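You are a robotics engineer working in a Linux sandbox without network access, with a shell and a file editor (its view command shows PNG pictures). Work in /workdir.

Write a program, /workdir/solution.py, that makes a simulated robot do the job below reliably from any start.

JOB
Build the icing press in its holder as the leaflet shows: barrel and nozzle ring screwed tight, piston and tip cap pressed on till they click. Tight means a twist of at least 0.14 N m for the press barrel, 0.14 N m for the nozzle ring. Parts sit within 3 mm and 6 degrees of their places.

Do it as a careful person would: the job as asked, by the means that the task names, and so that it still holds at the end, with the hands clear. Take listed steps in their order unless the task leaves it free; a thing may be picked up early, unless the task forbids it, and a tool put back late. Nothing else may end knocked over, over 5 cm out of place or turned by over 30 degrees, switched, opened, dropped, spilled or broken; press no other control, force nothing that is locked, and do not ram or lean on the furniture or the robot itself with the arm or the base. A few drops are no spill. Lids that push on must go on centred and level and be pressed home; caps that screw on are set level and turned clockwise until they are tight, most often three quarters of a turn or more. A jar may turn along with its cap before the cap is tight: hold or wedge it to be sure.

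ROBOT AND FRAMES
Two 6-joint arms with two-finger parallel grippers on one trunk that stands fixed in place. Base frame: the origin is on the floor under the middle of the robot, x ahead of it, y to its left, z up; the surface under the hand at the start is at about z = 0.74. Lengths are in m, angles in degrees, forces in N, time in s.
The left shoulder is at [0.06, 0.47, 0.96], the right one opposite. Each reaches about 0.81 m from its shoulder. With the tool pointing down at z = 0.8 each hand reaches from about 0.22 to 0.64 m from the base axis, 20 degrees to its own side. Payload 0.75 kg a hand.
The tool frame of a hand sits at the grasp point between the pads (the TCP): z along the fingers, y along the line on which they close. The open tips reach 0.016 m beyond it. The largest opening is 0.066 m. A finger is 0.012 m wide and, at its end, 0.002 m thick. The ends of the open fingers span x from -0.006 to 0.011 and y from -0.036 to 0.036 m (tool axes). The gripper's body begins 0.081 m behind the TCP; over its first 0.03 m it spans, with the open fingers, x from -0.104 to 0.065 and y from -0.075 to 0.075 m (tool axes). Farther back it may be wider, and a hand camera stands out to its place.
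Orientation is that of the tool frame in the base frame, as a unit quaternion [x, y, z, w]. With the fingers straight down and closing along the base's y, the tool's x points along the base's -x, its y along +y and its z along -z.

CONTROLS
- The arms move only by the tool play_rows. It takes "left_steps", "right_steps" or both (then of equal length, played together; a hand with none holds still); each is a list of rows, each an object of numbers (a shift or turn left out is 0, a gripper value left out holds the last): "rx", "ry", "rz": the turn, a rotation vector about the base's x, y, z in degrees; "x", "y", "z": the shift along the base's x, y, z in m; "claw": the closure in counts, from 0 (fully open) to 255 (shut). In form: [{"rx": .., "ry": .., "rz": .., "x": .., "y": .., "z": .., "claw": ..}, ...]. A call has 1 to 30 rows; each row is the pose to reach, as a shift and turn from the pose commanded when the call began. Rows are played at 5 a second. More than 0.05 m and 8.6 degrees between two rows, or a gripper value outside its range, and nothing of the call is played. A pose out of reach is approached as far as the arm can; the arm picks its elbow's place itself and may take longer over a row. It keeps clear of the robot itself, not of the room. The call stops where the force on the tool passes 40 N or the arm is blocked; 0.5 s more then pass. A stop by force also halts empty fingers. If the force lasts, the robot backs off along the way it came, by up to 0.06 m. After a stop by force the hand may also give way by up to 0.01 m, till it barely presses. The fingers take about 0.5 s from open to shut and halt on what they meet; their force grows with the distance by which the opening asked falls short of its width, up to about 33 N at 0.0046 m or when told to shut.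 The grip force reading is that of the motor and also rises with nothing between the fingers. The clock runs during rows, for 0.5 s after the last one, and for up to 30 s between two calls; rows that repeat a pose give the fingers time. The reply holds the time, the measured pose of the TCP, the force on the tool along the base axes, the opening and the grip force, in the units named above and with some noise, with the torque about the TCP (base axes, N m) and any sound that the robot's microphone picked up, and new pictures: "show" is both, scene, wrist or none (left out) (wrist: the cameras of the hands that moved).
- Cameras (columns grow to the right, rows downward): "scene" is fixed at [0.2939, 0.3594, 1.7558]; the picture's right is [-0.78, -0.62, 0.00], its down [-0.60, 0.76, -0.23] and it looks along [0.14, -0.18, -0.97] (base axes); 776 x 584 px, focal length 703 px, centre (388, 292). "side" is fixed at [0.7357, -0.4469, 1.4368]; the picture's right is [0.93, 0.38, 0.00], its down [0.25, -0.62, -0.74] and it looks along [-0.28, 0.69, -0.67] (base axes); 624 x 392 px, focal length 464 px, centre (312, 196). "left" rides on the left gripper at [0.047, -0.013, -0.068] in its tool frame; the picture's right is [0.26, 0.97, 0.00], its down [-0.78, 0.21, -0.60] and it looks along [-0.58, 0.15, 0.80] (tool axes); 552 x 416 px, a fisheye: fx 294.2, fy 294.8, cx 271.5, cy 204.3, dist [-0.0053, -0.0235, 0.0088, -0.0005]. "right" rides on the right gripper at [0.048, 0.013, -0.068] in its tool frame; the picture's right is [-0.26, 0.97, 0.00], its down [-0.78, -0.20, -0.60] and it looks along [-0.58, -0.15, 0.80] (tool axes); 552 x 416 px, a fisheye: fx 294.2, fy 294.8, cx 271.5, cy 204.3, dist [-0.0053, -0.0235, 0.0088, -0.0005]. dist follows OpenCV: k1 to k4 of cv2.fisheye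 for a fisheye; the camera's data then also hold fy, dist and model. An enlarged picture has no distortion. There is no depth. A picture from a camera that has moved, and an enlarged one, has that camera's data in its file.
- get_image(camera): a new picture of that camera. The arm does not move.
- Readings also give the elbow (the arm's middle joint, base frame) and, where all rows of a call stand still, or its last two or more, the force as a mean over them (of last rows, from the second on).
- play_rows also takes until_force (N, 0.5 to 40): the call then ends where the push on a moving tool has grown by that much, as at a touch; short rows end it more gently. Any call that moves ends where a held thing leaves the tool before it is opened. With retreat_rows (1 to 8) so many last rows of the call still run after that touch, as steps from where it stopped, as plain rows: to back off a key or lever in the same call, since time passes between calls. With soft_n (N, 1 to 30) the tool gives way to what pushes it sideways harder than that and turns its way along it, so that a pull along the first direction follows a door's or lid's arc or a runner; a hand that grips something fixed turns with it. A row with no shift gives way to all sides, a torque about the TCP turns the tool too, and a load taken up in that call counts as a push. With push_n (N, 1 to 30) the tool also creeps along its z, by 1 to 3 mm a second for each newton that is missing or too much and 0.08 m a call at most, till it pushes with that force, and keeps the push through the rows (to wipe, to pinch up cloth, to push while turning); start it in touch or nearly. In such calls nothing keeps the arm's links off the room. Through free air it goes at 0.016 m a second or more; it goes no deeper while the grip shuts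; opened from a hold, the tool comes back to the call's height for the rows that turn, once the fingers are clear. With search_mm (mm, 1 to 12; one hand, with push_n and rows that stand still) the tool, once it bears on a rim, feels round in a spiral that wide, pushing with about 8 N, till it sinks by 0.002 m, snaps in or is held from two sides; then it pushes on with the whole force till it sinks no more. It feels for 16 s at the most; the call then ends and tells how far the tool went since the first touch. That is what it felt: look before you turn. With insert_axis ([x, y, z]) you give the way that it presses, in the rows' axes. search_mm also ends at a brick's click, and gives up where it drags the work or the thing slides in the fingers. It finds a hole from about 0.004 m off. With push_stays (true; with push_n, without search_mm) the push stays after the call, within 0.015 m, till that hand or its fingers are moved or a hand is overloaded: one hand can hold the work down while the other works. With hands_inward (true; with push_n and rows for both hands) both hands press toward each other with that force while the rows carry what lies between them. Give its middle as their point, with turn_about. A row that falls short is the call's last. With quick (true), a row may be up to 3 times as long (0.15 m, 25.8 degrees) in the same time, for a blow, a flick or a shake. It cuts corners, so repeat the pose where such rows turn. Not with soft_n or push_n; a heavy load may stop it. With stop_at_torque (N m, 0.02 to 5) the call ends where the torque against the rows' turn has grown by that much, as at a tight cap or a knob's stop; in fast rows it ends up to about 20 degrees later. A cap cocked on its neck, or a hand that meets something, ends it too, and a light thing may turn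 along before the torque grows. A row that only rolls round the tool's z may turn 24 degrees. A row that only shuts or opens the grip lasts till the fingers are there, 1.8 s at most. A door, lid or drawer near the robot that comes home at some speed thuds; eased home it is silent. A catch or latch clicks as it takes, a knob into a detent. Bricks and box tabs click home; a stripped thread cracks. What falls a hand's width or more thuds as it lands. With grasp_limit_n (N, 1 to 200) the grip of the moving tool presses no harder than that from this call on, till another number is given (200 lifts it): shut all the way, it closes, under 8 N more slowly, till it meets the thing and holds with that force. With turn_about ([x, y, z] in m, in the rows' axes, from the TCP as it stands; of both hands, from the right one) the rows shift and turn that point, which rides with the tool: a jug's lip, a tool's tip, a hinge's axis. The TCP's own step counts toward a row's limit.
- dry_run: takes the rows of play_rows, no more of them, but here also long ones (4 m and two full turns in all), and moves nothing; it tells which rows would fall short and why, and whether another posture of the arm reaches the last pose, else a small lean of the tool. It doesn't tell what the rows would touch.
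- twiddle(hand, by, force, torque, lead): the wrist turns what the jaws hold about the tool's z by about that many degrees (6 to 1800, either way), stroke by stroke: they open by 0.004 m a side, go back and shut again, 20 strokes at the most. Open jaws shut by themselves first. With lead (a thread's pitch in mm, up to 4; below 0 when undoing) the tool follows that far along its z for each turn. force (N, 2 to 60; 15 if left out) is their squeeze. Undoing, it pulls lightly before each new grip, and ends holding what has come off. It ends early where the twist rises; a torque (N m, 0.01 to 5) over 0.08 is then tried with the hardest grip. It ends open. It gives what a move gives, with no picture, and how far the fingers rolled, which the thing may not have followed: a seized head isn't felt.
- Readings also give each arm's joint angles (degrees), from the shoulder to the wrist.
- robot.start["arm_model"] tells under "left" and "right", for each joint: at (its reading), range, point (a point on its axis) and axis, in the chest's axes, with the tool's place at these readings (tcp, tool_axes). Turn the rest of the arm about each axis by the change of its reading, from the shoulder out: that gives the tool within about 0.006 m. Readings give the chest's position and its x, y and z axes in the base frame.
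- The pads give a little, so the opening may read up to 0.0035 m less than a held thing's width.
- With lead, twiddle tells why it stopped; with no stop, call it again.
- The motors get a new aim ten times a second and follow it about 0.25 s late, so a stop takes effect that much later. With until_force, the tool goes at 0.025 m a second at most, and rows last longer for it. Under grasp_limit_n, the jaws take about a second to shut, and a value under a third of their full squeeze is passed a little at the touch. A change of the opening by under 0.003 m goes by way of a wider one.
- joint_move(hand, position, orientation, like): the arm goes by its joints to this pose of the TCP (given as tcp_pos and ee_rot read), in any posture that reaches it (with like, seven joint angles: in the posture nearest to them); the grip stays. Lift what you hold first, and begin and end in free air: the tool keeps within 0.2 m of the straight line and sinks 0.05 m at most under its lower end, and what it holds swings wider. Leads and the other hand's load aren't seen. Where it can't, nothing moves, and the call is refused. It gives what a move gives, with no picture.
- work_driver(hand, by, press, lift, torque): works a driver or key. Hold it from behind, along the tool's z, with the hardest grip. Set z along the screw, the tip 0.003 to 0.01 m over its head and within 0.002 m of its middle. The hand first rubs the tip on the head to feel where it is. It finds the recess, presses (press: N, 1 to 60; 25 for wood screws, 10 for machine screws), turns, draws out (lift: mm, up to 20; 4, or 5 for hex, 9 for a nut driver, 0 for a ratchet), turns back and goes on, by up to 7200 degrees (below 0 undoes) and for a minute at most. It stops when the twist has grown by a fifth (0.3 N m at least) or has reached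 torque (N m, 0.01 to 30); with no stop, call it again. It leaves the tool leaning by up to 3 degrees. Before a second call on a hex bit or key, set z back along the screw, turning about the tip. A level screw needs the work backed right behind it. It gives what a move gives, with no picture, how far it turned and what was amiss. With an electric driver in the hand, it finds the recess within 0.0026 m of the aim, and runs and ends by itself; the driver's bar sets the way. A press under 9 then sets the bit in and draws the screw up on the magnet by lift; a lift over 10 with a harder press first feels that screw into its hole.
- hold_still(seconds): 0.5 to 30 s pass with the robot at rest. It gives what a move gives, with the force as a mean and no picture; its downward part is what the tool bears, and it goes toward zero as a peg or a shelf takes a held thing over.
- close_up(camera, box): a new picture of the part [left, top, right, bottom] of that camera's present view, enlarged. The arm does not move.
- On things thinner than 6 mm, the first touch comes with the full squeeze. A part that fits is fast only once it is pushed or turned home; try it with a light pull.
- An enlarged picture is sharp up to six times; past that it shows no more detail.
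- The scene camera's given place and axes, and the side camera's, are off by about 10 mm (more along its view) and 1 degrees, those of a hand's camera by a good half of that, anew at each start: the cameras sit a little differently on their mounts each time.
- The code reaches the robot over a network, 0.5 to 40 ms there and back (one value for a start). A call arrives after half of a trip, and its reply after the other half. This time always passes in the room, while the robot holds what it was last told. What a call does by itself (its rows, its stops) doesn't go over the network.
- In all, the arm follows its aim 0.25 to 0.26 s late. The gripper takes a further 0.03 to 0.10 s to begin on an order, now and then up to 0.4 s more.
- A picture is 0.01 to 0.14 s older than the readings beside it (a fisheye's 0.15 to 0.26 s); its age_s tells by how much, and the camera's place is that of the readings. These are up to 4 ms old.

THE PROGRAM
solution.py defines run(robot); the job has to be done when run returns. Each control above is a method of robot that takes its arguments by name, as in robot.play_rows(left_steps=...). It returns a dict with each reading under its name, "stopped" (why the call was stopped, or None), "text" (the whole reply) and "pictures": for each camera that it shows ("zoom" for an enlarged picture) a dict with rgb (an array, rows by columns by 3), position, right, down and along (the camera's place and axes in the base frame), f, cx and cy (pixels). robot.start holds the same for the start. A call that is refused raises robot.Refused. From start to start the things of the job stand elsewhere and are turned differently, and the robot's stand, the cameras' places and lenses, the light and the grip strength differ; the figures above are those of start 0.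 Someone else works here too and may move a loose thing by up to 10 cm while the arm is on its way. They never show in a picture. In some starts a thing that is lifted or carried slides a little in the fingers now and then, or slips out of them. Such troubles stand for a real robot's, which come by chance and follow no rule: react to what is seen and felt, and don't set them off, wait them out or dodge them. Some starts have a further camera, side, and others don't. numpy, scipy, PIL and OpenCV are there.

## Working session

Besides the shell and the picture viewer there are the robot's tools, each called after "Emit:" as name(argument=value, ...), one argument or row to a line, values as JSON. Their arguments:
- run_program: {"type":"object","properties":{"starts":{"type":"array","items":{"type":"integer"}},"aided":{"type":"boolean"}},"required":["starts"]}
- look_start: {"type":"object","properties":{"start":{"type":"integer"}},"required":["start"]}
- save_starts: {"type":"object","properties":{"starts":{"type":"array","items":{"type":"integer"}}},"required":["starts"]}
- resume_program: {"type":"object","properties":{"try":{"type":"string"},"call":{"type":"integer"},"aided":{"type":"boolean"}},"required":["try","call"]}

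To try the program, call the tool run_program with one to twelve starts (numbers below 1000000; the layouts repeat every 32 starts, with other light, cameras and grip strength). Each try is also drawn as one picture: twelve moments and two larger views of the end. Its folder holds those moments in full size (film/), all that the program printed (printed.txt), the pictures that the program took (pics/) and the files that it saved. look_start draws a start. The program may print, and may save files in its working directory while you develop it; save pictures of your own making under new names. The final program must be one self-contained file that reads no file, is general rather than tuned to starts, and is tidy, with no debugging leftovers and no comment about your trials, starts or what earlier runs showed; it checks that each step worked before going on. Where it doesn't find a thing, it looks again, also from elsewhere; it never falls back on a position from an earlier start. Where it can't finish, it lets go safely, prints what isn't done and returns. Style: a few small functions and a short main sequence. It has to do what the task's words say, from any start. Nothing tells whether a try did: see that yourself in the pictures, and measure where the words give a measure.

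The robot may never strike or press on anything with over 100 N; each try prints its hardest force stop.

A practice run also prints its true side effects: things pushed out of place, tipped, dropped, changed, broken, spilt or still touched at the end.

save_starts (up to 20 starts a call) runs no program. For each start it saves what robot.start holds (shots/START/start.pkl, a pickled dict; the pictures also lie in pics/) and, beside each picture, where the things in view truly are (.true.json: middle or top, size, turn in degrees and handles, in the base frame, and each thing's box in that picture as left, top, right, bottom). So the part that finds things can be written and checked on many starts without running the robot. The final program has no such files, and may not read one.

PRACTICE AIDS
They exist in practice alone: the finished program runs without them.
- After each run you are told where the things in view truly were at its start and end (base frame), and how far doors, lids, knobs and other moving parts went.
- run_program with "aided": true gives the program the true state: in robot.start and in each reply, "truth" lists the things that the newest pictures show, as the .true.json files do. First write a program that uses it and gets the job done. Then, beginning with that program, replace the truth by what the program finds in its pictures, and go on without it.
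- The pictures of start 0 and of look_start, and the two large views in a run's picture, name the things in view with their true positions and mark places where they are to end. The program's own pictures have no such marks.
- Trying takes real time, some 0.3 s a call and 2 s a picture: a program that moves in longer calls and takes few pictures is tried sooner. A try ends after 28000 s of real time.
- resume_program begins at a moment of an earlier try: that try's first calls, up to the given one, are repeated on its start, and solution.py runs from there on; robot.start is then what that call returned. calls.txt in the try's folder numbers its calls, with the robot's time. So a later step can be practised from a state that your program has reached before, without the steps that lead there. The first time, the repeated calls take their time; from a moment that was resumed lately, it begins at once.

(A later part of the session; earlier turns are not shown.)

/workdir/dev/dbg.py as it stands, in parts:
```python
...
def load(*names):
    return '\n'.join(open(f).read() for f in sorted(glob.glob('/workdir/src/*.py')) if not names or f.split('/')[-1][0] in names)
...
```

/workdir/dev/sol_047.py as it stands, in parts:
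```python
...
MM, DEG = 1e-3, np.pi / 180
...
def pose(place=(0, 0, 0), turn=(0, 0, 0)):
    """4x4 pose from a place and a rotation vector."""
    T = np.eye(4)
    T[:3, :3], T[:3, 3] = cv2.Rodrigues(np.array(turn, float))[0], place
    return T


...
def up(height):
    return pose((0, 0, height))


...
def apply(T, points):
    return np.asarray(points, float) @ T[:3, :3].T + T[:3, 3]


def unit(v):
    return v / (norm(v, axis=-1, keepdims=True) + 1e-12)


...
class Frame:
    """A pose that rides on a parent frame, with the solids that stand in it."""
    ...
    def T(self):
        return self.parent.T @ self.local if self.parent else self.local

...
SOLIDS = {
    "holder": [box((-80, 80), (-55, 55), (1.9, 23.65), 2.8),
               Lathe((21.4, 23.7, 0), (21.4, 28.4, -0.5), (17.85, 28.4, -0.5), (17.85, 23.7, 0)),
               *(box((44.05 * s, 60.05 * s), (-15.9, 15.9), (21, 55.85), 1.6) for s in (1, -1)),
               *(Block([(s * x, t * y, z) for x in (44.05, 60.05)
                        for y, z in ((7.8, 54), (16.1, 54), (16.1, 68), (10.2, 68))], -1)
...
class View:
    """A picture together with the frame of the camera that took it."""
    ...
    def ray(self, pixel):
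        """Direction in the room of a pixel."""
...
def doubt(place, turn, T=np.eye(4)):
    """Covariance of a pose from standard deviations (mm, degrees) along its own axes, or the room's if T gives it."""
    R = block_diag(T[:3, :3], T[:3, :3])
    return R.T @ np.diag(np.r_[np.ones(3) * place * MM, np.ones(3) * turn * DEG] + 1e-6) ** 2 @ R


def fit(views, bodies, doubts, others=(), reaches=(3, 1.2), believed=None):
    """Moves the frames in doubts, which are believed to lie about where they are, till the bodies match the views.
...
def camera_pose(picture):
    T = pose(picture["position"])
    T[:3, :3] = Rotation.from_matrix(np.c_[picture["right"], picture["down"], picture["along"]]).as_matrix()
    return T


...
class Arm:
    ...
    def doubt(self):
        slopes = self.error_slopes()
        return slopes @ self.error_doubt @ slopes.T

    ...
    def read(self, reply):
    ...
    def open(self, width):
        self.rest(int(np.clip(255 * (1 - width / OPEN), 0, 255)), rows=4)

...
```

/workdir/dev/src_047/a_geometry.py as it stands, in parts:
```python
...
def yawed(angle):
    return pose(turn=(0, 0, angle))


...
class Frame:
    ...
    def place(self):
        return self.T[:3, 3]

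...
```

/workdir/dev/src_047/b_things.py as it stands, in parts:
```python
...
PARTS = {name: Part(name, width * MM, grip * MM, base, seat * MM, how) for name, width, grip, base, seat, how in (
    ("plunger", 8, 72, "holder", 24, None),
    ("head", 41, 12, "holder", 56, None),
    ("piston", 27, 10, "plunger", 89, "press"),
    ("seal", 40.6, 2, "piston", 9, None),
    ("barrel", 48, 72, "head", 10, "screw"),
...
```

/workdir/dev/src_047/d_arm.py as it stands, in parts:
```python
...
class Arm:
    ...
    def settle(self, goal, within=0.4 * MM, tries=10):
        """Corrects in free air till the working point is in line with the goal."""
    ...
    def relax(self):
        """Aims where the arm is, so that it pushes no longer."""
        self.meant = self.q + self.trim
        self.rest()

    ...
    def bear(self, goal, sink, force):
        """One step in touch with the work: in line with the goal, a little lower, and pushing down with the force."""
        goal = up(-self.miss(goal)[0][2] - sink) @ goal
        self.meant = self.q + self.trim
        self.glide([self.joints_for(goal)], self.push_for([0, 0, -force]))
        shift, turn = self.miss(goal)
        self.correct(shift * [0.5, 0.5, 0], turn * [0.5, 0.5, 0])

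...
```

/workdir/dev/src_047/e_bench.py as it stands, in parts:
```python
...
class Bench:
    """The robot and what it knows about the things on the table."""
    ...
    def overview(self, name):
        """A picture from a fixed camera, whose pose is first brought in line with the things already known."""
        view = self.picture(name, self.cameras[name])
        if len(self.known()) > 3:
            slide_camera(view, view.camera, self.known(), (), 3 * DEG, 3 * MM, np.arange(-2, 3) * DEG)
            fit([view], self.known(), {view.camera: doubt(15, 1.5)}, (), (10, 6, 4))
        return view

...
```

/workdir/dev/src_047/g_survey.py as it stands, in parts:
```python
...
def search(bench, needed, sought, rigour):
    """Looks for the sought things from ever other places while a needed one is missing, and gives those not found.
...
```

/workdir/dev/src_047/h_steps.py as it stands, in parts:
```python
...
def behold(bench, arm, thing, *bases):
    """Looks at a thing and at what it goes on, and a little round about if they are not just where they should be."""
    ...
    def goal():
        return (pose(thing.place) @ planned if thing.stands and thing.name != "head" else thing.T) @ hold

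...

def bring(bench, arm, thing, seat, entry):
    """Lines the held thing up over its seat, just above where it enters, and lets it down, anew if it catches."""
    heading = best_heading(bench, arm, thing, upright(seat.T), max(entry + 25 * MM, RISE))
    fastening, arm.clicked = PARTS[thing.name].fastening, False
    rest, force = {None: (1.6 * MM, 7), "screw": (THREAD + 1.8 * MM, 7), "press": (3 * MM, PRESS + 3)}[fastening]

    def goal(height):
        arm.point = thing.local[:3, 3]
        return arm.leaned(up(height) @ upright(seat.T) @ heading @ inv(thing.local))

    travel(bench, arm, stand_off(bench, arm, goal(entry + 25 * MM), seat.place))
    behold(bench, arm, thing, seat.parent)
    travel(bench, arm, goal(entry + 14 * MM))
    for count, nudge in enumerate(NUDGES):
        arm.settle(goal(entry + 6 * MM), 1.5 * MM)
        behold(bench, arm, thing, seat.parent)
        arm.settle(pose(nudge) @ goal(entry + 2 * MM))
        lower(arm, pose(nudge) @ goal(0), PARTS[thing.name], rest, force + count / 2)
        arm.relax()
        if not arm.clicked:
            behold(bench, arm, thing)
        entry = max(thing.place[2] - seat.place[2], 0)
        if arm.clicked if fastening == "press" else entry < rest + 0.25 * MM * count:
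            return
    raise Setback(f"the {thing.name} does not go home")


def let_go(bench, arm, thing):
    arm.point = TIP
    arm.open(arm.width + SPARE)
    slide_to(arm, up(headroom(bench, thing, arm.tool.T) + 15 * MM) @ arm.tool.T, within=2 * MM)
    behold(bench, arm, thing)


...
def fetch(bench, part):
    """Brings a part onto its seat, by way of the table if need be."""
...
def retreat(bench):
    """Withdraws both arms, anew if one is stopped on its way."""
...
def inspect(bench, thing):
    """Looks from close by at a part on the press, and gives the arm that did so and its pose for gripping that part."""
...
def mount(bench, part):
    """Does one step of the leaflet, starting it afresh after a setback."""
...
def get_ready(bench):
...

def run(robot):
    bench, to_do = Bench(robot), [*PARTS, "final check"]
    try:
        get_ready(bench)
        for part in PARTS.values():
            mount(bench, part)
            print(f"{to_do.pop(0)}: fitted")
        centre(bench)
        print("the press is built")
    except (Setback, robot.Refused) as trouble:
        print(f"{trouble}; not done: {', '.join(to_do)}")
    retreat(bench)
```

View /workdir/view/a.png

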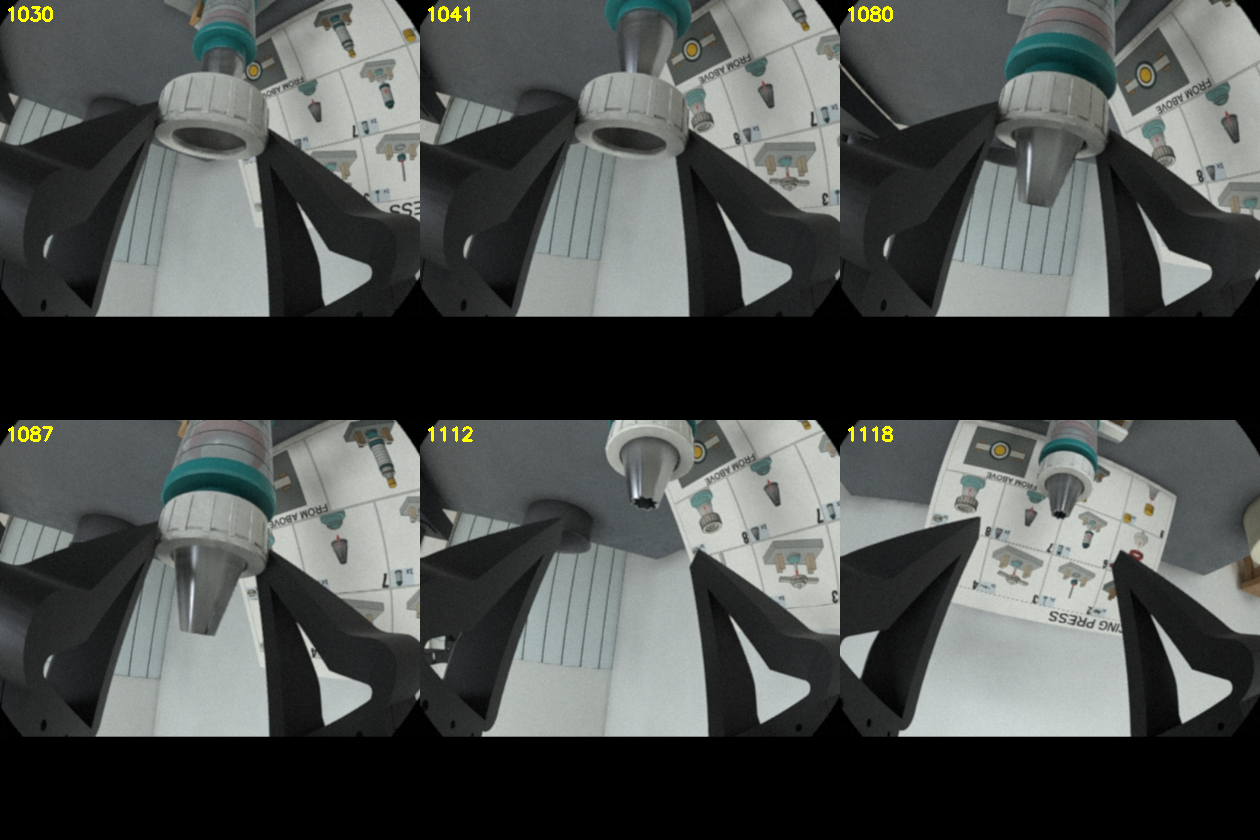

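```bash
cd /workdir && cat > dev/hz.py <<'E'
import glob,os,json,sys
exec(open('/workdir/dev/sol_047.py').read())
np.set_printoptions(formatter={'float':lambda x:f'{x:.1f}'},linewidth=250)
run='047_start279'
files=sorted(glob.glob(f'runs/{run}/pics/*.png'),key=lambda x:int(os.path.basename(x).split('_')[0]))
L=[l.split() for l in open(f'runs/{run}/calls.txt')]
calls=[int(l[0]) for l in L if l[3] in('get_image','close_up')]
at=dict(zip(calls[::-1],files[::-1]))
for c in (1080,1087,1101,1161,1187,1222,1253,1285,1311,1348,1376,1404,1429):
    f=at[c];j=json.load(open(f[:-4]+'.json'));j['rgb']=cv2.imread(f)[...,::-1].copy()
    cam=Frame(camera_pose(j));v=View(j,cam)
    best=[]
    for d in (.078,.086,.094):
      for row in (140,152):
       for col in (277,287):
        p=cam.place+unit(v.ray((col,row)))*d
        b=Frame(pose(p-[0,0,.102]),None,SOLIDS['barrel'],'barrel');n=Frame(up(.102),b,SOLIDS['nozzle'],'nozzle');r=Frame(up(.094),b,SOLIDS['ring'],'ring')
        fit([v],[b,n,r],{b:doubt(8,(3,3,.1)),r:doubt((.3,.3,3),.5)},(),(8,5,3,2,1.2))
        best.append((b.seen+n.seen+r.seen,apply(b.T,(0,0,.1))/MM,b.T[:2,2]/DEG,r.local[2,3]/MM))
    print(c,*[np.round(x,2) for x in max(best,key=lambda x:x[0])])
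E
time python dev/hz.py
```

```text
1080 2.24 [576.9 108.7 906.2] [-0.8 -1.9] 99.25
1087 2.44 [577.2 108.0 916.6] [-0.0 -0.1] 96.44
1101 2.41 [578.7 106.2 918.5] [-0.2 -1.2] 96.51
1161 2.27 [581.4 107.1 918.3] [1.4 -1.4] 95.78
1187 2.23 [582.9 107.7 918.5] [1.3 -1.0] 95.1
1222 2.33 [581.5 108.5 918.4] [1.5 -1.3] 94.58
1253 2.33 [581.8 109.9 918.4] [1.1 -1.0] 93.91
1285 2.26 [581.8 109.7 918.3] [1.2 -1.0] 93.31
1311 2.31 [580.6 110.0 918.2] [1.2 -0.9] 92.65
1348 2.32 [582.1 109.7 918.5] [1.4 -1.0] 92.0
1376 2.17 [582.0 109.7 918.3] [1.6 -1.1] 91.5
1404 2.17 [579.6 109.8 918.2] [1.4 -0.9] 90.81
1429 2.24 [580.8 107.5 893.4] [1.1 -1.1] 90.44
real	0m18.759s
user	0m18.847s
sys	0m0.048s
```

```bash
cd /workdir && python - <<'E'
p='src/h_steps.py';s=open(p).read()
old="""        arm.settle(pose(nudge) @ goal(entry + 2 * MM))
"""
new="""        # A part that has caught its thread carries the press along: any higher, and the wings leave their forks.
        if fastening != "screw" or thing.place[2] - seat.place[2] > rest:
            arm.settle(pose(nudge) @ goal(entry + 2 * MM))
"""
assert s.count(old)==1
s=s.replace(old,new);open(p,'w').write(s)
b=s[s.index('def bring('):s.index('def let_go(')]
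b=b.replace("""        if arm.clicked if fastening""","""        if thing.name == 'ring' and count == 0:
            for _ in range(3):
                heading = heading @ yawed(-10 * DEG); arm.bear(goal(0), 0.5 * MM, 3)
            arm.relax(); behold(bench, arm, thing); entry = 9 * MM; log('CHECKPOINT INJECT')
        if arm.clicked if fastening""")
open('dev/x17.py','w').write('\n# fault injection: lifts the ring after it has caught its thread\n'+b+'''
def run(robot):
    b=Bench(Spy(robot))
    try:
        get_ready(b)
        for n in ('head','barrel','nozzle'): mount(b,PARTS[n])
        fetch(b,PARTS['ring']);inspect(b,b.things['ring']);retreat(b);b.overview('scene');log('CHECKPOINT',_S['truth']['head'])
    except Exception: log('CRASH',_tb.format_exc(limit=-4))
    log('END');raise SystemExit('test over')
''')
E
./mk dev/x17.py
```

```text
(no output)
```

Emit:
run_program(
  starts=[279,184],
  aided=true,
)

```text
start 279: the program crashed; ended at 2266 s after 1293 calls; force stops 0; side effects: none; picture: runs/049_start279/film.png
truly, at the start (base frame, m): press holder middle [0.582, 0.105, 0.774], turned -89.0 degrees; plunger middle [0.586, 0.241, 0.789], turned 132.0 degrees; winged press head middle [0.446, -0.197, 0.75], turned -65.0 degrees; piston seal middle [0.257, -0.018, 0.744], turned -89.0 degrees; star nozzle middle [0.502, -0.033, 0.76], turned -62.0 degrees; piston middle [0.286, 0.123, 0.75], turned 171.0 degrees; press barrel middle [0.464, 0.064, 0.793], turned 38.0 degrees; nozzle ring middle [0.455, 0.199, 0.749], turned 19.0 degrees; tip cap middle [0.366, 0.083, 0.75], turned -127.0 degrees
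truly, at the end (base frame, m): press holder middle [0.582, 0.105, 0.774], turned -90.0 degrees; plunger middle [0.586, 0.241, 0.789], turned 132.0 degrees; winged press head middle [0.579, 0.115, 0.812], turned -94.0 degrees; piston seal middle [0.257, -0.018, 0.744], turned -89.0 degrees; star nozzle middle [0.661, 0.089, 0.751], turned -106.0 degrees; piston middle [0.286, 0.123, 0.75], turned 171.0 degrees; press barrel middle [0.579, 0.121, 0.865], turned 89.0 degrees; nozzle ring middle [0.455, 0.199, 0.749], turned 19.0 degrees; tip cap middle [0.366, 0.083, 0.75], turned -127.0 degrees; lid middle [0.58, 0.61, 0.828], turned -90.0 degrees; cake tin middle [0.57, -0.41, 0.777], turned -90.0 degrees; biscuit tin middle [0.58, 0.61, 0.782], turned -90.0 degrees
left arm: stopped in row 1 (left hand): the held thing left the tool; the commanded pose is now the measured one; trying again
left arm: stopped in row 8 (left hand): the held thing left the tool; the commanded pose is now the measured one; trying again
the nozzle is not where it should be; trying again
no arm can take the nozzle as it lies; trying again
left arm: the hand meets something; trying again
left arm: the hand meets something; trying again
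left arm: the hand meets something; trying again
left arm: the hand meets something; trying again
the nozzle is not where it should be; trying again
no arm can take the nozzle as it lies; trying again
no arm can take the nozzle as it lies; trying again
no arm can take the nozzle as it lies; trying again
test over

start 184: the program crashed; ended at 803 s after 660 calls; force stops 0; side effects: none; picture: runs/049_start184/film.png
truly, at the start (base frame, m): press holder middle [0.452, 0.1, 0.774], turned -128.0 degrees; plunger middle [0.436, 0.337, 0.789], turned 94.0 degrees; winged press head middle [0.458, -0.152, 0.75], turned 145.0 degrees; piston seal middle [0.571, -0.185, 0.744], turned -36.0 degrees; star nozzle middle [0.475, -0.265, 0.76], turned -7.0 degrees; piston middle [0.498, 0.269, 0.75], turned 104.0 degrees; press barrel middle [0.599, 0.278, 0.793], turned 81.0 degrees; nozzle ring middle [0.31, 0.285, 0.749], turned 7.0 degrees; tip cap middle [0.599, 0.096, 0.75], turned -127.0 degrees
truly, at the end (base frame, m): press holder middle [0.452, 0.1, 0.774], turned -129.0 degrees; plunger middle [0.436, 0.337, 0.789], turned 94.0 degrees; winged press head middle [0.453, 0.1, 0.806], turned -129.0 degrees; piston seal middle [0.571, -0.185, 0.744], turned -36.0 degrees; star nozzle middle [0.453, 0.1, 0.928], turned 138.0 degrees; piston middle [0.498, 0.269, 0.75], turned 104.0 degrees; press barrel middle [0.453, 0.1, 0.859], turned 74.0 degrees; nozzle ring middle [0.453, 0.1, 0.912], turned 134.0 degrees; tip cap middle [0.599, 0.096, 0.75], turned -127.0 degrees; lid middle [0.58, 0.61, 0.828], turned -90.0 degrees; biscuit tin middle [0.58, 0.61, 0.782], turned -90.0 degrees; cake tin middle [0.57, -0.41, 0.777],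 turned -90.0 degrees
right arm: stopped in row 8 (right hand): the held thing left the tool; the commanded pose is now the measured one; trying again
test over
```

```bash
cd /workdir && cat src/*.py > solution.py; for d in runs/049*; do echo $d; grep -B4 -A22 INJECT $d/log.txt | sed 's/inhand \[[^]]*\]//' | cut -c1-260; tail -3 $d/log.txt | cut -c1-250; done
```

```text
runs/049_start184
[510 658s r888] look41 l w41.8 ring 0.69/440 [-1.7 0.3 212.2 -0.5 -0.1]  TRUE [-3.0 1.0] z211 tilt2 | barrel 0.73/168 [0.8 0.2 66.0 0.2 -0.1] TRUE [1.0 0.0] z66 tilt0 hol0.7
[549 690s r934] lowered None [1.2 -0.1 5.7] [0.9 -0.8 6.6]
[553 692s r941] look42 l w41.8 ring 0.75/228 [2.3 0.8 162.1 -2.2 -2.9]  TRUE [1.0 0.0] z162 tilt1 
[560 698s r957] look43 l w41.8 ring 0.75/220 [2.9 1.2 162.3 -2.5 -2.3]  TRUE [2.0 1.0] z163 tilt1 
[560 698s r957] CHECKPOINT INJECT
[569 705s r973] look44 l w41.8 ring 0.75/393 [1.3 0.4 172.7 0.1 -0.7]  TRUE [1.0 0.0] z172 tilt4 | barrel 0.48/168 [0.8 1.7 66.0 -0.8 0.7] TRUE [-2.0 -2.0] z75 tilt4 hol0.7 hea0.5 bar0.5 noz0.3
[588 726s r1008] lowered None [1.0 -1.2 11.4] [-0.6 2.9 12.4]
[592 728s r1015] look45 l w41.8 ring 0.68/254 [0.7 2.0 169.4 0.0 1.3]  TRUE [0.0 2.0] z166 tilt7 hea0.4 bar0.1 noz0.3
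[602 734s r1030] look46 l w41.8 ring 0.66/468 [1.0 -0.1 174.6 1.1 0.5]  TRUE [2.0 -1.0] z172 tilt6 | barrel 0.34/84 [1.3 1.2 66.0 0.3 -0.5] TRUE [-3.0 -4.0] z75 tilt6 hol0.7 hea0.4 bar0.3 noz0.2
[622 754s r1063] lowered None [0.7 -0.3 6.2] [4.1 -2.4 1.5]
[626 756s r1071] look47 l w41.8 ring 0.84/184 [2.3 -0.3 162.2 0.1 -1.9]  TRUE [2.0 -1.0] z162 tilt4 bar0.4
[639 766s r1084] look48 l w57.7 ring 0.83/242 [0.8 0.0 162.9 4.1 -0.1] TRUE [1.0 0.0] z163 tilt0 
[645 779s r1099] look49 l w59.8 ring 0.70/236 [1.1 0.6 163.3 4.5 -1.9] TRUE [1.0 0.0] z163 tilt0 
[651 785s r1107] look50 l w59.8 ring 0.85/240 [1.9 -0.1 162.4 -0.4 0.3] TRUE [1.0 0.0] z163 tilt0 
[660 803s r1122] CHECKPOINT {'name': 'winged press head', 'centre': [0.453, 0.1, 0.806], 'size': [0.128, 0.054, 0.02], 'yaw': -129.0, 'tilt': 0, 'foot_top_z': [0.796, 0.816]}
[660 803s r1122] END
[651 785s r1107] look50 l w59.8 ring 0.85/240 [1.9 -0.1 162.4 -0.4 0.3] TRUE [1.0 0.0] z163 tilt0 
[660 803s r1122] CHECKPOINT {'name': 'winged press head', 'centre': [0.453, 0.1, 0.806], 'size': [0.128, 0.054, 0.02], 'yaw': -129.0, 'tilt': 0, 'foot_top_z': [0.796, 0.816]}
[660 803s r1122] END
runs/049_start279
<run_path>.Setback: the nozzle could not be fitted

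[1293 2266s r3427] END
```

```bash
cd /workdir && sed 's/inhand \[[^]]*\]//; s/ [0-9]*s r[0-9]*\]/]/' runs/049_start279/log.txt | grep -v -E "calib|confirm|mount" | awk '{n=substr($1,2)+0} n>=100 && n<760' | cut -c1-175 | head -75; diff dev/sol_047.py solution.py; awk 'length>120' solution.py | wc -l; python -m py_compile solution.py && echo ok
```

```text
[105] look11 r w54.9 head 0.79/328 [-207.7 -145.0 -0.0 0.0 -0.0] TRUE [-208.0 -147.0] z0 tilt0 
[105] PLAN head left tilt 24 [-64.5 64.6 53.5 24.4 47.9 -62.6] None
[115] look12 l w57.1 head 0.83/362 [-208.2 -146.5 0.0 0.0 -0.0] TRUE [-208.0 -147.0] z0 tilt0 
[120] look13 l w57.1 head 0.88/320 [-206.9 -145.8 0.0 0.0 -0.0] TRUE [-208.0 -147.0] z0 tilt0 hol0.4
[134] REPLY {'stopped': 'stopped in row 1 (left hand): the held thing left the tool; the commanded pose is now the measured one', 'stopped in row 1 (left hand)': 'the held thi
[134] SETBACK left arm: stopped in row 1 (left hand): the held thing left the tool; the commanded pose is now the measured one
[153] PLAN head left tilt -24 [-65.0 65.3 52.6 26.0 50.3 109.5] None
[160] look14 l w56.8 head 0.83/316 [-201.5 -142.3 0.0 -0.0 -0.0] TRUE [-202.0 -143.0] z0 tilt0 
[166] look15 l w56.8 head 0.82/316 [-201.6 -142.3 0.0 -0.0 -0.0] TRUE [-202.0 -143.0] z0 tilt0 
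[186] look16 l w40.0 head 0.75/258 [-201.7 -143.8 29.3 0.2 -0.1]  TRUE [-202.0 -143.0] z28 tilt0 
[187] REPLY {'stopped': 'stopped in row 8 (left hand): the held thing left the tool; the commanded pose is now the measured one', 'stopped in row 8 (left hand)': 'the held thi
[187] SETBACK left arm: stopped in row 8 (left hand): the held thing left the tool; the commanded pose is now the measured one
[206] PLAN head left tilt -24 [-65.3 67.1 48.9 26.2 53.7 106.5] None
[213] look17 l w56.8 head 0.83/316 [-201.9 -145.7 0.0 -0.0 -0.0] TRUE [-202.0 -147.0] z0 tilt0 
[220] look18 l w56.8 head 0.82/316 [-201.8 -145.6 -0.0 0.0 0.0] TRUE [-202.0 -147.0] z0 tilt0 
[238] look19 l w40.0 head 0.76/258 [-202.4 -144.3 28.7 0.2 -0.4]  TRUE [-202.0 -145.0] z28 tilt0 noz0.4
[245] look20 l w40.0 head 0.77/387 [-0.5 1.9 89.3 -0.4 -0.3]  TRUE [0.0 1.0] z88 tilt0 | holder 0.57/246 [0.0 0.0 0.0 0.0 0.0] TRUE [0.0 0.0] z0 tilt0 hol0.6 bar0.5 noz0.4
[252] look21 l w40.0 head 0.78/384 [0.3 0.3 64.0 1.2 -2.2]  TRUE [1.0 0.0] z61 tilt2 | holder 0.83/356 [0.0 0.0 0.0 -0.0 -0.0] TRUE [0.0 0.0] z0 tilt0 hol0.8
[269] lowered None [0.5 0.2 0.5] [-1.3 1.5 1.2]
[273] look22 l w40.0 head 0.76/256 [-0.2 1.0 56.8 0.6 -0.5]  TRUE [0.0 0.0] z57 tilt1 
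[280] look23 l w56.0 head 0.87/312 [-0.0 0.1 56.0 0.0 -0.2] TRUE [0.0 0.0] z56 tilt0 
[280] CHECKPOINT head
[280] PLAN barrel left tilt 29 [-36.5 55.3 60.2 -31.4 54.7 78.3] None
[286] look24 l w64.1 barrel 0.88/628 [-117.6 -40.1 -0.4 0.0 0.0] TRUE [-118.0 -41.0] z0 tilt0 sea0.5
[292] look25 l w64.1 barrel 0.92/500 [-117.6 -40.1 -0.2 0.0 -0.0] TRUE [-118.0 -41.0] z0 tilt0 
[306] look26 l w47.6 barrel 0.82/572 [-117.1 -40.1 24.8 -0.2 -0.2]  TRUE [-118.0 -40.0] z24 tilt0 sea0.4
[312] look27 l w47.3 barrel 0.74/670 [-79.8 35.9 121.4 4.6 -3.0]  TRUE [-76.0 33.0] z118 tilt6 | head 0.58/45 [-0.8 0.2 56.0 -0.0 -0.1] TRUE [0.0 0.0] z56 tilt0 hol0.7 plu0.5 
[318] look28 l w47.3 barrel 0.74/764 [-0.8 -0.7 83.2 -0.1 -0.2]  TRUE [-1.0 -1.0] z84 tilt0 | head 0.78/143 [-0.3 0.1 56.0 0.0 -0.2] TRUE [0.0 0.0] z56 tilt0 hol0.8
[329] lowered None [3.1 -0.4 5.3] [0.5 1.2 7.6]
[333] look29 l w47.6 barrel 0.65/558 [0.6 0.7 71.7 0.4 -0.0]  TRUE [1.0 1.0] z72 tilt0 
[345] look30 l w63.6 barrel 0.81/449 [0.2 0.7 71.6 0.2 -0.1] TRUE [1.0 0.0] z72 tilt0 
[345] STROKES barrel left [34.0 15.0 90.0]
[350] look31 l w63.6 barrel 0.76/640 [0.3 0.3 71.8 0.1 0.1] TRUE [1.0 0.0] z72 tilt0 
[355] look32 l w63.6 barrel 0.76/476 [0.1 0.5 71.9 0.1 0.1] TRUE [1.0 0.0] z72 tilt0 
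[382] stroke False 0.13 [-3.4 1.7 5.4]
[387] look33 l w64.4 barrel 0.79/575 [-0.4 -0.5 70.4 0.3 0.2] TRUE [-1.0 -1.0] z71 tilt0 
[419] stroke False 0.08 [-1.9 -0.6 3.8]
[424] look34 l w64.4 barrel 0.79/564 [-0.2 1.1 69.7 0.3 0.2] TRUE [-1.0 1.0] z71 tilt0 
[450] stroke False 0.12 [-2.3 0.8 4.7]
[455] look35 l w64.4 barrel 0.80/573 [-0.1 1.5 69.0 0.3 0.1] TRUE [-1.0 1.0] z70 tilt0 
[482] stroke False 0.07 [-3.0 1.2 5.4]
[487] look36 l w64.4 barrel 0.81/566 [0.1 0.2 68.2 0.3 0.1] TRUE [0.0 0.0] z69 tilt0 
[520] stroke False 0.03 [-2.0 1.9 5.4]
[525] look37 l w63.8 barrel 0.79/578 [0.2 -0.5 67.5 0.1 0.3] TRUE [0.0 -1.0] z68 tilt0 hea0.5
[558] stroke False 0.08 [-2.9 2.2 4.1]
[563] look38 l w64.4 barrel 0.80/562 [-0.2 0.2 66.7 0.2 0.1] TRUE [-1.0 0.0] z68 tilt0 
[595] stroke False 0.08 [-2.4 0.5 3.2]
[600] look39 l w64.4 barrel 0.79/569 [-0.3 1.8 66.0 0.2 0.2] TRUE [-1.0 2.0] z67 tilt0 hea0.4
[635] stroke True 0.92 [-2.2 -0.7 4.0]
[640] look40 l w64.4 barrel 0.78/571 [0.2 0.6 65.3 0.2 0.2] TRUE [0.0 1.0] z66 tilt0 
[652] look41 l w64.4 barrel 0.81/472 [-0.0 -1.1 66.0 0.1 0.1] TRUE [0.0 1.0] z66 tilt0 
[652] CHECKPOINT barrel
[652] PLAN nozzle left tilt 34 [-52.8 71.8 43.1 22.8 35.6 -39.3] None
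[658] look42 l w44.5 nozzle 0.60/306 [-80.4 -136.4 0.0 0.0 -0.0] TRUE [-80.0 -138.0] z0 tilt0 
[665] look43 l w44.5 nozzle 0.60/300 [-79.7 -137.5 -0.0 -0.0 0.0] TRUE [-80.0 -138.0] z0 tilt0 
[699] look44 l w28.0 nozzle 0.80/294 [-80.9 -137.9 29.8 1.3 -0.6]  TRUE [-79.0 -138.0] z28 tilt0 
[705] look45 l w28.0 nozzle 0.86/370 [2.3 1.5 198.5 -0.5 -0.2]  TRUE [1.0 2.0] z198 tilt2 | barrel 0.78/487 [-0.4 0.5 66.0 0.3 -0.1] TRUE [0.0 1.0] z66 tilt0 hol0.7
[712] look46 l w27.4 nozzle 0.87/438 [-1.0 -0.4 177.7 -1.9 0.1]  TRUE [-2.0 0.0] z177 tilt4 | barrel 0.62/464 [-0.2 0.5 66.0 1.2 -0.4] TRUE [0.0 1.0] z66 tilt0 hol0.8
[732] lowered None [0.2 -0.4 4.0] [2.4 -2.1 8.0]
[736] look47 l w27.4 nozzle 0.77/302 [0.6 1.1 171.8 5.8 -2.8]  TRUE [2.0 -1.0] z172 tilt1 
[744] look48 l w27.4 nozzle 0.81/459 [-2.9 -0.9 178.0 -0.3 0.3]  TRUE [-3.0 -1.0] z176 tilt6 | barrel 0.63/439 [-0.1 0.3 66.0 1.0 -0.3] TRUE [0.0 0.0] z66 tilt0 hol0.7
1513c1513,1515
<         arm.settle(pose(nudge) @ goal(entry + 2 * MM))
---
>         # A part that has caught its thread carries the press along: any higher, and the wings leave their forks.
>         if fastening != "screw" or thing.place[2] - seat.place[2] > rest:
>             arm.settle(pose(nudge) @ goal(entry + 2 * MM))
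0
ok
```

```bash
cd /workdir && sed 's/inhand \[[^]]*\]//; s/ [0-9]*s r[0-9]*\]/]/' runs/049_start279/log.txt | grep -v -E "calib|confirm|mount" | awk '{n=substr($1,2)+0} n>=745 && n<1200' | cut -c1-185 | head -48
```

```text
[764] lowered None [-1.9 -2.9 3.7] [-2.5 0.3 8.6]
[768] look49 l w27.4 nozzle 0.88/260 [6.1 -6.5 169.4 -0.5 -1.1]  TRUE [2.0 -6.0] z172 tilt2 
[769] REPLY {'heard': 'thud'}
[780] look50 l w43.4 nozzle 0.47/270 [-0.3 0.4 169.5 0.0 0.0] TRUE [79.0 -16.0] z-13 tilt106 bar0.5 noz0.5
[783] look51 l w43.4 nozzle 0.43/268 [-0.3 0.4 169.5 0.0 0.0] TRUE [79.0 -16.0] z-13 tilt106 bar0.5 noz0.4
[783] SETBACK the nozzle is not where it should be
[851] look52 l w66.1 holder 0.74/526 [0.0 0.0 0.0 -0.0 0.0] TRUE [0.0 0.0] z0 tilt0 noz0.4
[855] look53 l w66.1 holder 0.83/484 [0.0 0.0 0.0 0.0 0.0] TRUE [0.0 0.0] z0 tilt0 
[859] look54 l w66.1 holder 0.70/500 [0.0 0.0 0.0 -0.0 -0.0] TRUE [0.0 0.0] z0 tilt0 noz0.4
[867] look55 r w66.1 holder 0.73/510 [0.0 0.0 0.0 -0.0 0.0] TRUE [0.0 0.0] z0 tilt0 noz0.3
[871] look56 r w66.1 holder 0.75/476 [0.0 0.0 0.0 -0.0 0.0] TRUE [0.0 0.0] z0 tilt0 noz0.1
[875] look57 r w66.1 holder 0.49/522 [0.0 0.0 0.0 0.0 0.0] TRUE [0.0 0.0] z0 tilt0 hol0.5
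[877] SETBACK no arm can take the nozzle as it lies
[937] look58 l w66.1 holder 0.74/524 [0.0 0.0 0.0 -0.0 -0.0] TRUE [0.0 0.0] z0 tilt0 
[941] look59 l w66.1 holder 0.83/484 [0.0 0.0 0.0 0.0 0.0] TRUE [0.0 0.0] z0 tilt0 
[945] look60 l w66.1 holder 0.69/498 [0.0 0.0 0.0 -0.0 -0.0] TRUE [0.0 0.0] z0 tilt0 noz0.4
[953] look61 r w66.1 holder 0.72/512 [0.0 0.0 0.0 -0.0 0.0] TRUE [0.0 0.0] z0 tilt0 noz0.3
[957] look62 r w66.1 holder 0.73/476 [0.0 0.0 0.0 -0.0 0.0] TRUE [0.0 0.0] z0 tilt0 noz0.1
[961] look63 r w66.1 holder 0.76/526 [0.0 0.0 0.0 -0.0 -0.0] TRUE [0.0 0.0] z0 tilt0 
[970] look64 l w47.9 nozzle 0.61/230 [135.4 -91.6 69.2 -34.1 3.6] t143 TRUE [79.0 -16.0] z-13 tilt106 
[972] SETBACK left arm: the hand meets something
[995] look65 l w47.9 nozzle 0.50/216 [134.3 -93.2 69.2 -34.0 4.0] t143 TRUE [79.0 -16.0] z-13 tilt106 
[998] look66 l w47.9 nozzle 0.62/220 [134.9 -93.4 69.1 -34.5 3.7] t143 TRUE [79.0 -16.0] z-13 tilt106 
[1000] SETBACK left arm: the hand meets something
[1023] look67 l w47.9 nozzle 0.59/218 [135.3 -93.7 69.0 -34.7 3.8] t142 TRUE [79.0 -16.0] z-13 tilt106 
[1025] SETBACK left arm: the hand meets something
[1048] look68 l w47.3 nozzle 0.62/215 [135.8 -93.7 69.0 -34.9 4.0] t142 TRUE [79.0 -16.0] z-13 tilt106 
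[1050] SETBACK left arm: the hand meets something
[1073] look69 l w47.6 nozzle 0.38/272 [135.7 -93.8 69.0 -34.9 4.0] t142 TRUE [79.0 -16.0] z-13 tilt106 noz0.4
[1076] look70 l w47.6 nozzle 0.38/272 [135.7 -93.8 69.0 -34.9 4.0] t142 TRUE [79.0 -16.0] z-13 tilt106 noz0.4
[1076] SETBACK the nozzle is not where it should be
[1109] look71 l w63.8 holder 0.68/518 [0.0 0.0 0.0 -0.0 0.0] TRUE [0.0 0.0] z0 tilt0 hea0.3 bar0.2 noz0.4
[1113] look72 l w63.8 holder 0.75/482 [0.0 0.0 0.0 -0.0 0.0] TRUE [0.0 0.0] z0 tilt0 hea0.2 bar0.1 noz0.3
[1117] look73 l w63.8 holder 0.57/484 [0.0 0.0 0.0 -0.0 0.0] TRUE [0.0 0.0] z0 tilt0 bar0.3 noz0.4
[1125] look74 r w66.1 holder 0.75/516 [0.0 0.0 0.0 -0.0 0.0] TRUE [0.0 0.0] z0 tilt0 hea0.2 bar0.2 noz0.2
[1129] look75 r w66.1 holder 0.69/470 [0.0 0.0 0.0 -0.0 0.0] TRUE [0.0 0.0] z0 tilt0 hea0.3 bar0.2 noz0.3
[1133] look76 r w66.1 holder 0.52/534 [0.0 0.0 0.0 -0.0 -0.0] TRUE [0.0 0.0] z0 tilt0 hea0.3 bar0.2 noz0.2
[1135] SETBACK no arm can take the nozzle as it lies
[1165] look77 l w63.8 holder 0.70/512 [0.0 0.0 0.0 0.0 -0.0] TRUE [0.0 0.0] z0 tilt0 hea0.3 bar0.2 noz0.3
[1169] look78 l w63.8 holder 0.73/482 [0.0 0.0 0.0 -0.0 0.0] TRUE [0.0 0.0] z0 tilt0 hea0.3 bar0.2 noz0.3
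[1173] look79 l w63.8 holder 0.65/502 [0.0 0.0 0.0 0.0 0.0] TRUE [0.0 0.0] z0 tilt0 hea0.3 sea0.5 bar0.5 noz0.3
[1181] look80 r w66.1 holder 0.71/504 [0.0 0.0 0.0 -0.0 0.0] TRUE [0.0 0.0] z0 tilt0 hea0.2 bar0.2 noz0.2
[1185] look81 r w66.1 holder 0.71/424 [0.0 0.0 0.0 -0.0 0.0] TRUE [0.0 0.0] z0 tilt0 hea0.3 bar0.4 noz0.2
[1189] look82 r w66.1 holder 0.72/502 [0.0 0.0 0.0 -0.0 0.0] TRUE [0.0 0.0] z0 tilt0 hea0.4 bar0.2 noz0.0
[1191] SETBACK no arm can take the nozzle as it lies
```

```bash
cd /workdir && python - <<'E'
import glob,re,numpy as np,collections
R=collections.defaultdict(list)
for d in sorted(glob.glob('runs/03[1-9]*')+glob.glob('runs/04[1-9]*')):
    try: L=open(d+'/log.txt').read().splitlines()
    except Exception: continue
    for i,l in enumerate(L):
        if ' lowered ' not in l: continue
        lk=[x for x in L[i+1:i+8] if ' look' in x][:2]
        if len(lk)<2 or 'inhand' not in lk[0]: continue
        m=re.search(r'w[\d.]+ (\w+) [\d./]+ \[([^]]*)\]',lk[0]);v=np.array(m[2].split(),float)
        if np.hypot(*v[:2])>30: continue
        t=re.search(r'TRUE (\[[^]]*\] z\S+ tilt\d+)',lk[1])
        R[m[1],'retry' if 'inhand' in lk[1] else 'released'].append((round(float(np.hypot(*v[:2])),1),float(v[2]),d[5:].replace('start',''),t and t[1]))
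for k,v in sorted(R.items()):
    a=np.array([x[0] for x in v]);print(k,len(a),np.percentile(a,[50,90,97]).round(1),sorted(v,key=lambda x:x[0])[-4:])
E
```

```text
('barrel', 'released') 57 [0.9 1.5 2.1] [(2.0, 72.5, '043_105', '[-1.0 0.0] z72 tilt0'), (2.1, 71.8, '037_99', '[-2.0 -1.0] z72 tilt0'), (2.1, 71.7, '049_184', '[1.0 1.0] z72 tilt0'), (2.3, 71.8, '042_211', None)]
('barrel', 'retry') 11 [1.8 3.  4.3] [(2.6, 129.3, '042_184', None), (3.0, 75.8, '034_31', '[-1.0 2.0] z83 tilt0'), (3.0, 129.9, '043_108', '[0.0 0.0] z137 tilt0'), (4.8, 130.1, '042_190', None)]
('cap', 'retry') 15 [1.8 4.3 5.3] [(3.0, 192.1, '036_98', '[-4.0 -5.0] z200 tilt7'), (3.1, 192.2, '036_98', '[-3.0 -5.0] z199 tilt6'), (5.1, 192.4, '036_98', '[0.0 -3.0] z200 tilt7'), (5.5, 192.2, '036_98', '[1.0 -1.0] z200 tilt7')]
('head', 'released') 64 [0.8 1.6 2.1] [(1.9, 56.4, '042_147', None), (2.1, 55.6, '049_184', '[1.0 2.0] z56 tilt0'), (2.4, 55.8, '043_102', '[0.0 0.0] z56 tilt0'), (3.3, 57.4, '036_97', '[0.0 0.0] z56 tilt0')]
('head', 'retry') 2 [1.2 1.6 1.7] [(0.6, 58.2, '037_107', '[0.0 1.0] z62 tilt0'), (1.7, 57.8, '034_88', '[0.0 0.0] z61 tilt0')]
('nozzle', 'released') 54 [1.5 3.9 5.5] [(4.6, 164.8, '036_112', '[0.0 1.0] z168 tilt0'), (5.0, 164.9, '042_185', None), (6.1, 167.1, '031_38', '[0.0 -1.0] z168 tilt0'), (8.9, 169.4, '049_279', '[79.0 -16.0] z-13 tilt106')]
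('nozzle', 'retry') 8 [2.7 4.3 4.4] [(3.1, 170.3, '043_113', '[-1.0 -2.0] z174 tilt6'), (3.3, 174.1, '042_189', None), (4.2, 171.9, '036_127', '[-2.0 -2.0] z179 tilt0'), (4.4, 171.2, '036_127', '[-2.0 -1.0] z179 tilt1')]
('plunger', 'released') 64 [0.7 1.  1.1] [(1.1, 23.9, '037_100', '[0.0 1.0] z24 tilt0'), (1.1, 24.3, '039_147', '[0.0 0.0] z24 tilt0'), (1.1, 23.0, '042_211', None), (2.0, 25.4, '034_78', '[0.0 0.0] z24 tilt0')]
('plunger', 'retry') 6 [0.6 2.3 3.1] [(0.6, 27.2, '037_119', '[1.0 0.0] z35 tilt1'), (0.7, 26.9, '042_188', None), (1.2, 28.3, '037_122', '[-1.0 1.0] z33 tilt1'), (3.4, 28.4, '034_95', '[-2.0 1.0] z36 tilt0')]
('ring', 'released') 50 [1.4 2.8 3.6] [(3.0, 162.3, '042_184', None), (3.3, 163.5, '042_189', None), (3.8, 164.5, '042_187', None), (6.3, 163.6, '034_31', '[1.0 -2.0] z163 tilt0')]
('ring', 'retry') 8 [2.7 4.1 4.5] [(2.8, 172.4, '036_96', '[1.0 0.0] z176 tilt5'), (3.6, 171.8, '042_184', None), (3.9, 164.9, '036_117', '[-3.0 -3.0] z168 tilt2'), (4.6, 173.3, '036_103', '[-3.0 0.0] z177 tilt6')]
('seal', 'released') 56 [1.3 2.2 2.7] [(2.5, 122.2, '043_101', '[1.0 -1.0] z122 tilt0'), (2.6, 123.2, '034_93', '[0.0 0.0] z122 tilt0'), (2.9, 122.2, '034_88', '[0.0 0.0] z122 tilt0'), (3.0, 122.5, '037_107', '[0.0 1.0] z122 tilt0')]
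('seal', 'retry') 5 [1.  1.2 1.2] [(0.9, 124.2, '042_211', None), (1.0, 123.9, '034_88', '[0.0 0.0] z130 tilt0'), (1.1, 123.7, '034_29', '[1.0 0.0] z131 tilt0'), (1.2, 124.1, '036_104', '[-1.0 1.0] z132 tilt0')]
```

```bash
cd /workdir && python - <<'E'
p='src/h_steps.py';s=open(p).read()
old="""        entry = max(thing.place[2] - seat.place[2], 0)
        if arm.clicked if fastening == "press" else entry < rest + 0.25 * MM * count:
"""
new="""        entry, aside = max(thing.place[2] - seat.place[2], 0), norm((thing.place - seat.place)[:2])
        if arm.clicked if fastening == "press" else entry < rest + 0.25 * MM * count and aside < 6.5 * MM:
"""
assert s.count(old)==1
open(p,'w').write(s.replace(old,new))
E
cat src/*.py > solution.py && python -m py_compile solution.py && python -c "import solution" && cp solution.py dev/sol_050.py && diff dev/sol_047.py solution.py; awk 'length>120' solution.py | wc -l; ls runs | grep -E "start(28[0-8]|311)$"
```

```text
1513c1513,1515
<         arm.settle(pose(nudge) @ goal(entry + 2 * MM))
---
>         # A part that has caught its thread carries the press along: any higher, and the wings leave their forks.
>         if fastening != "screw" or thing.place[2] - seat.place[2] > rest:
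>             arm.settle(pose(nudge) @ goal(entry + 2 * MM))
1518,1519c1520,1521
<         entry = max(thing.place[2] - seat.place[2], 0)
<         if arm.clicked if fastening == "press" else entry < rest + 0.25 * MM * count:
---
>         entry, aside = max(thing.place[2] - seat.place[2], 0), norm((thing.place - seat.place)[:2])
>         if arm.clicked if fastening == "press" else entry < rest + 0.25 * MM * count and aside < 6.5 * MM:
0
```

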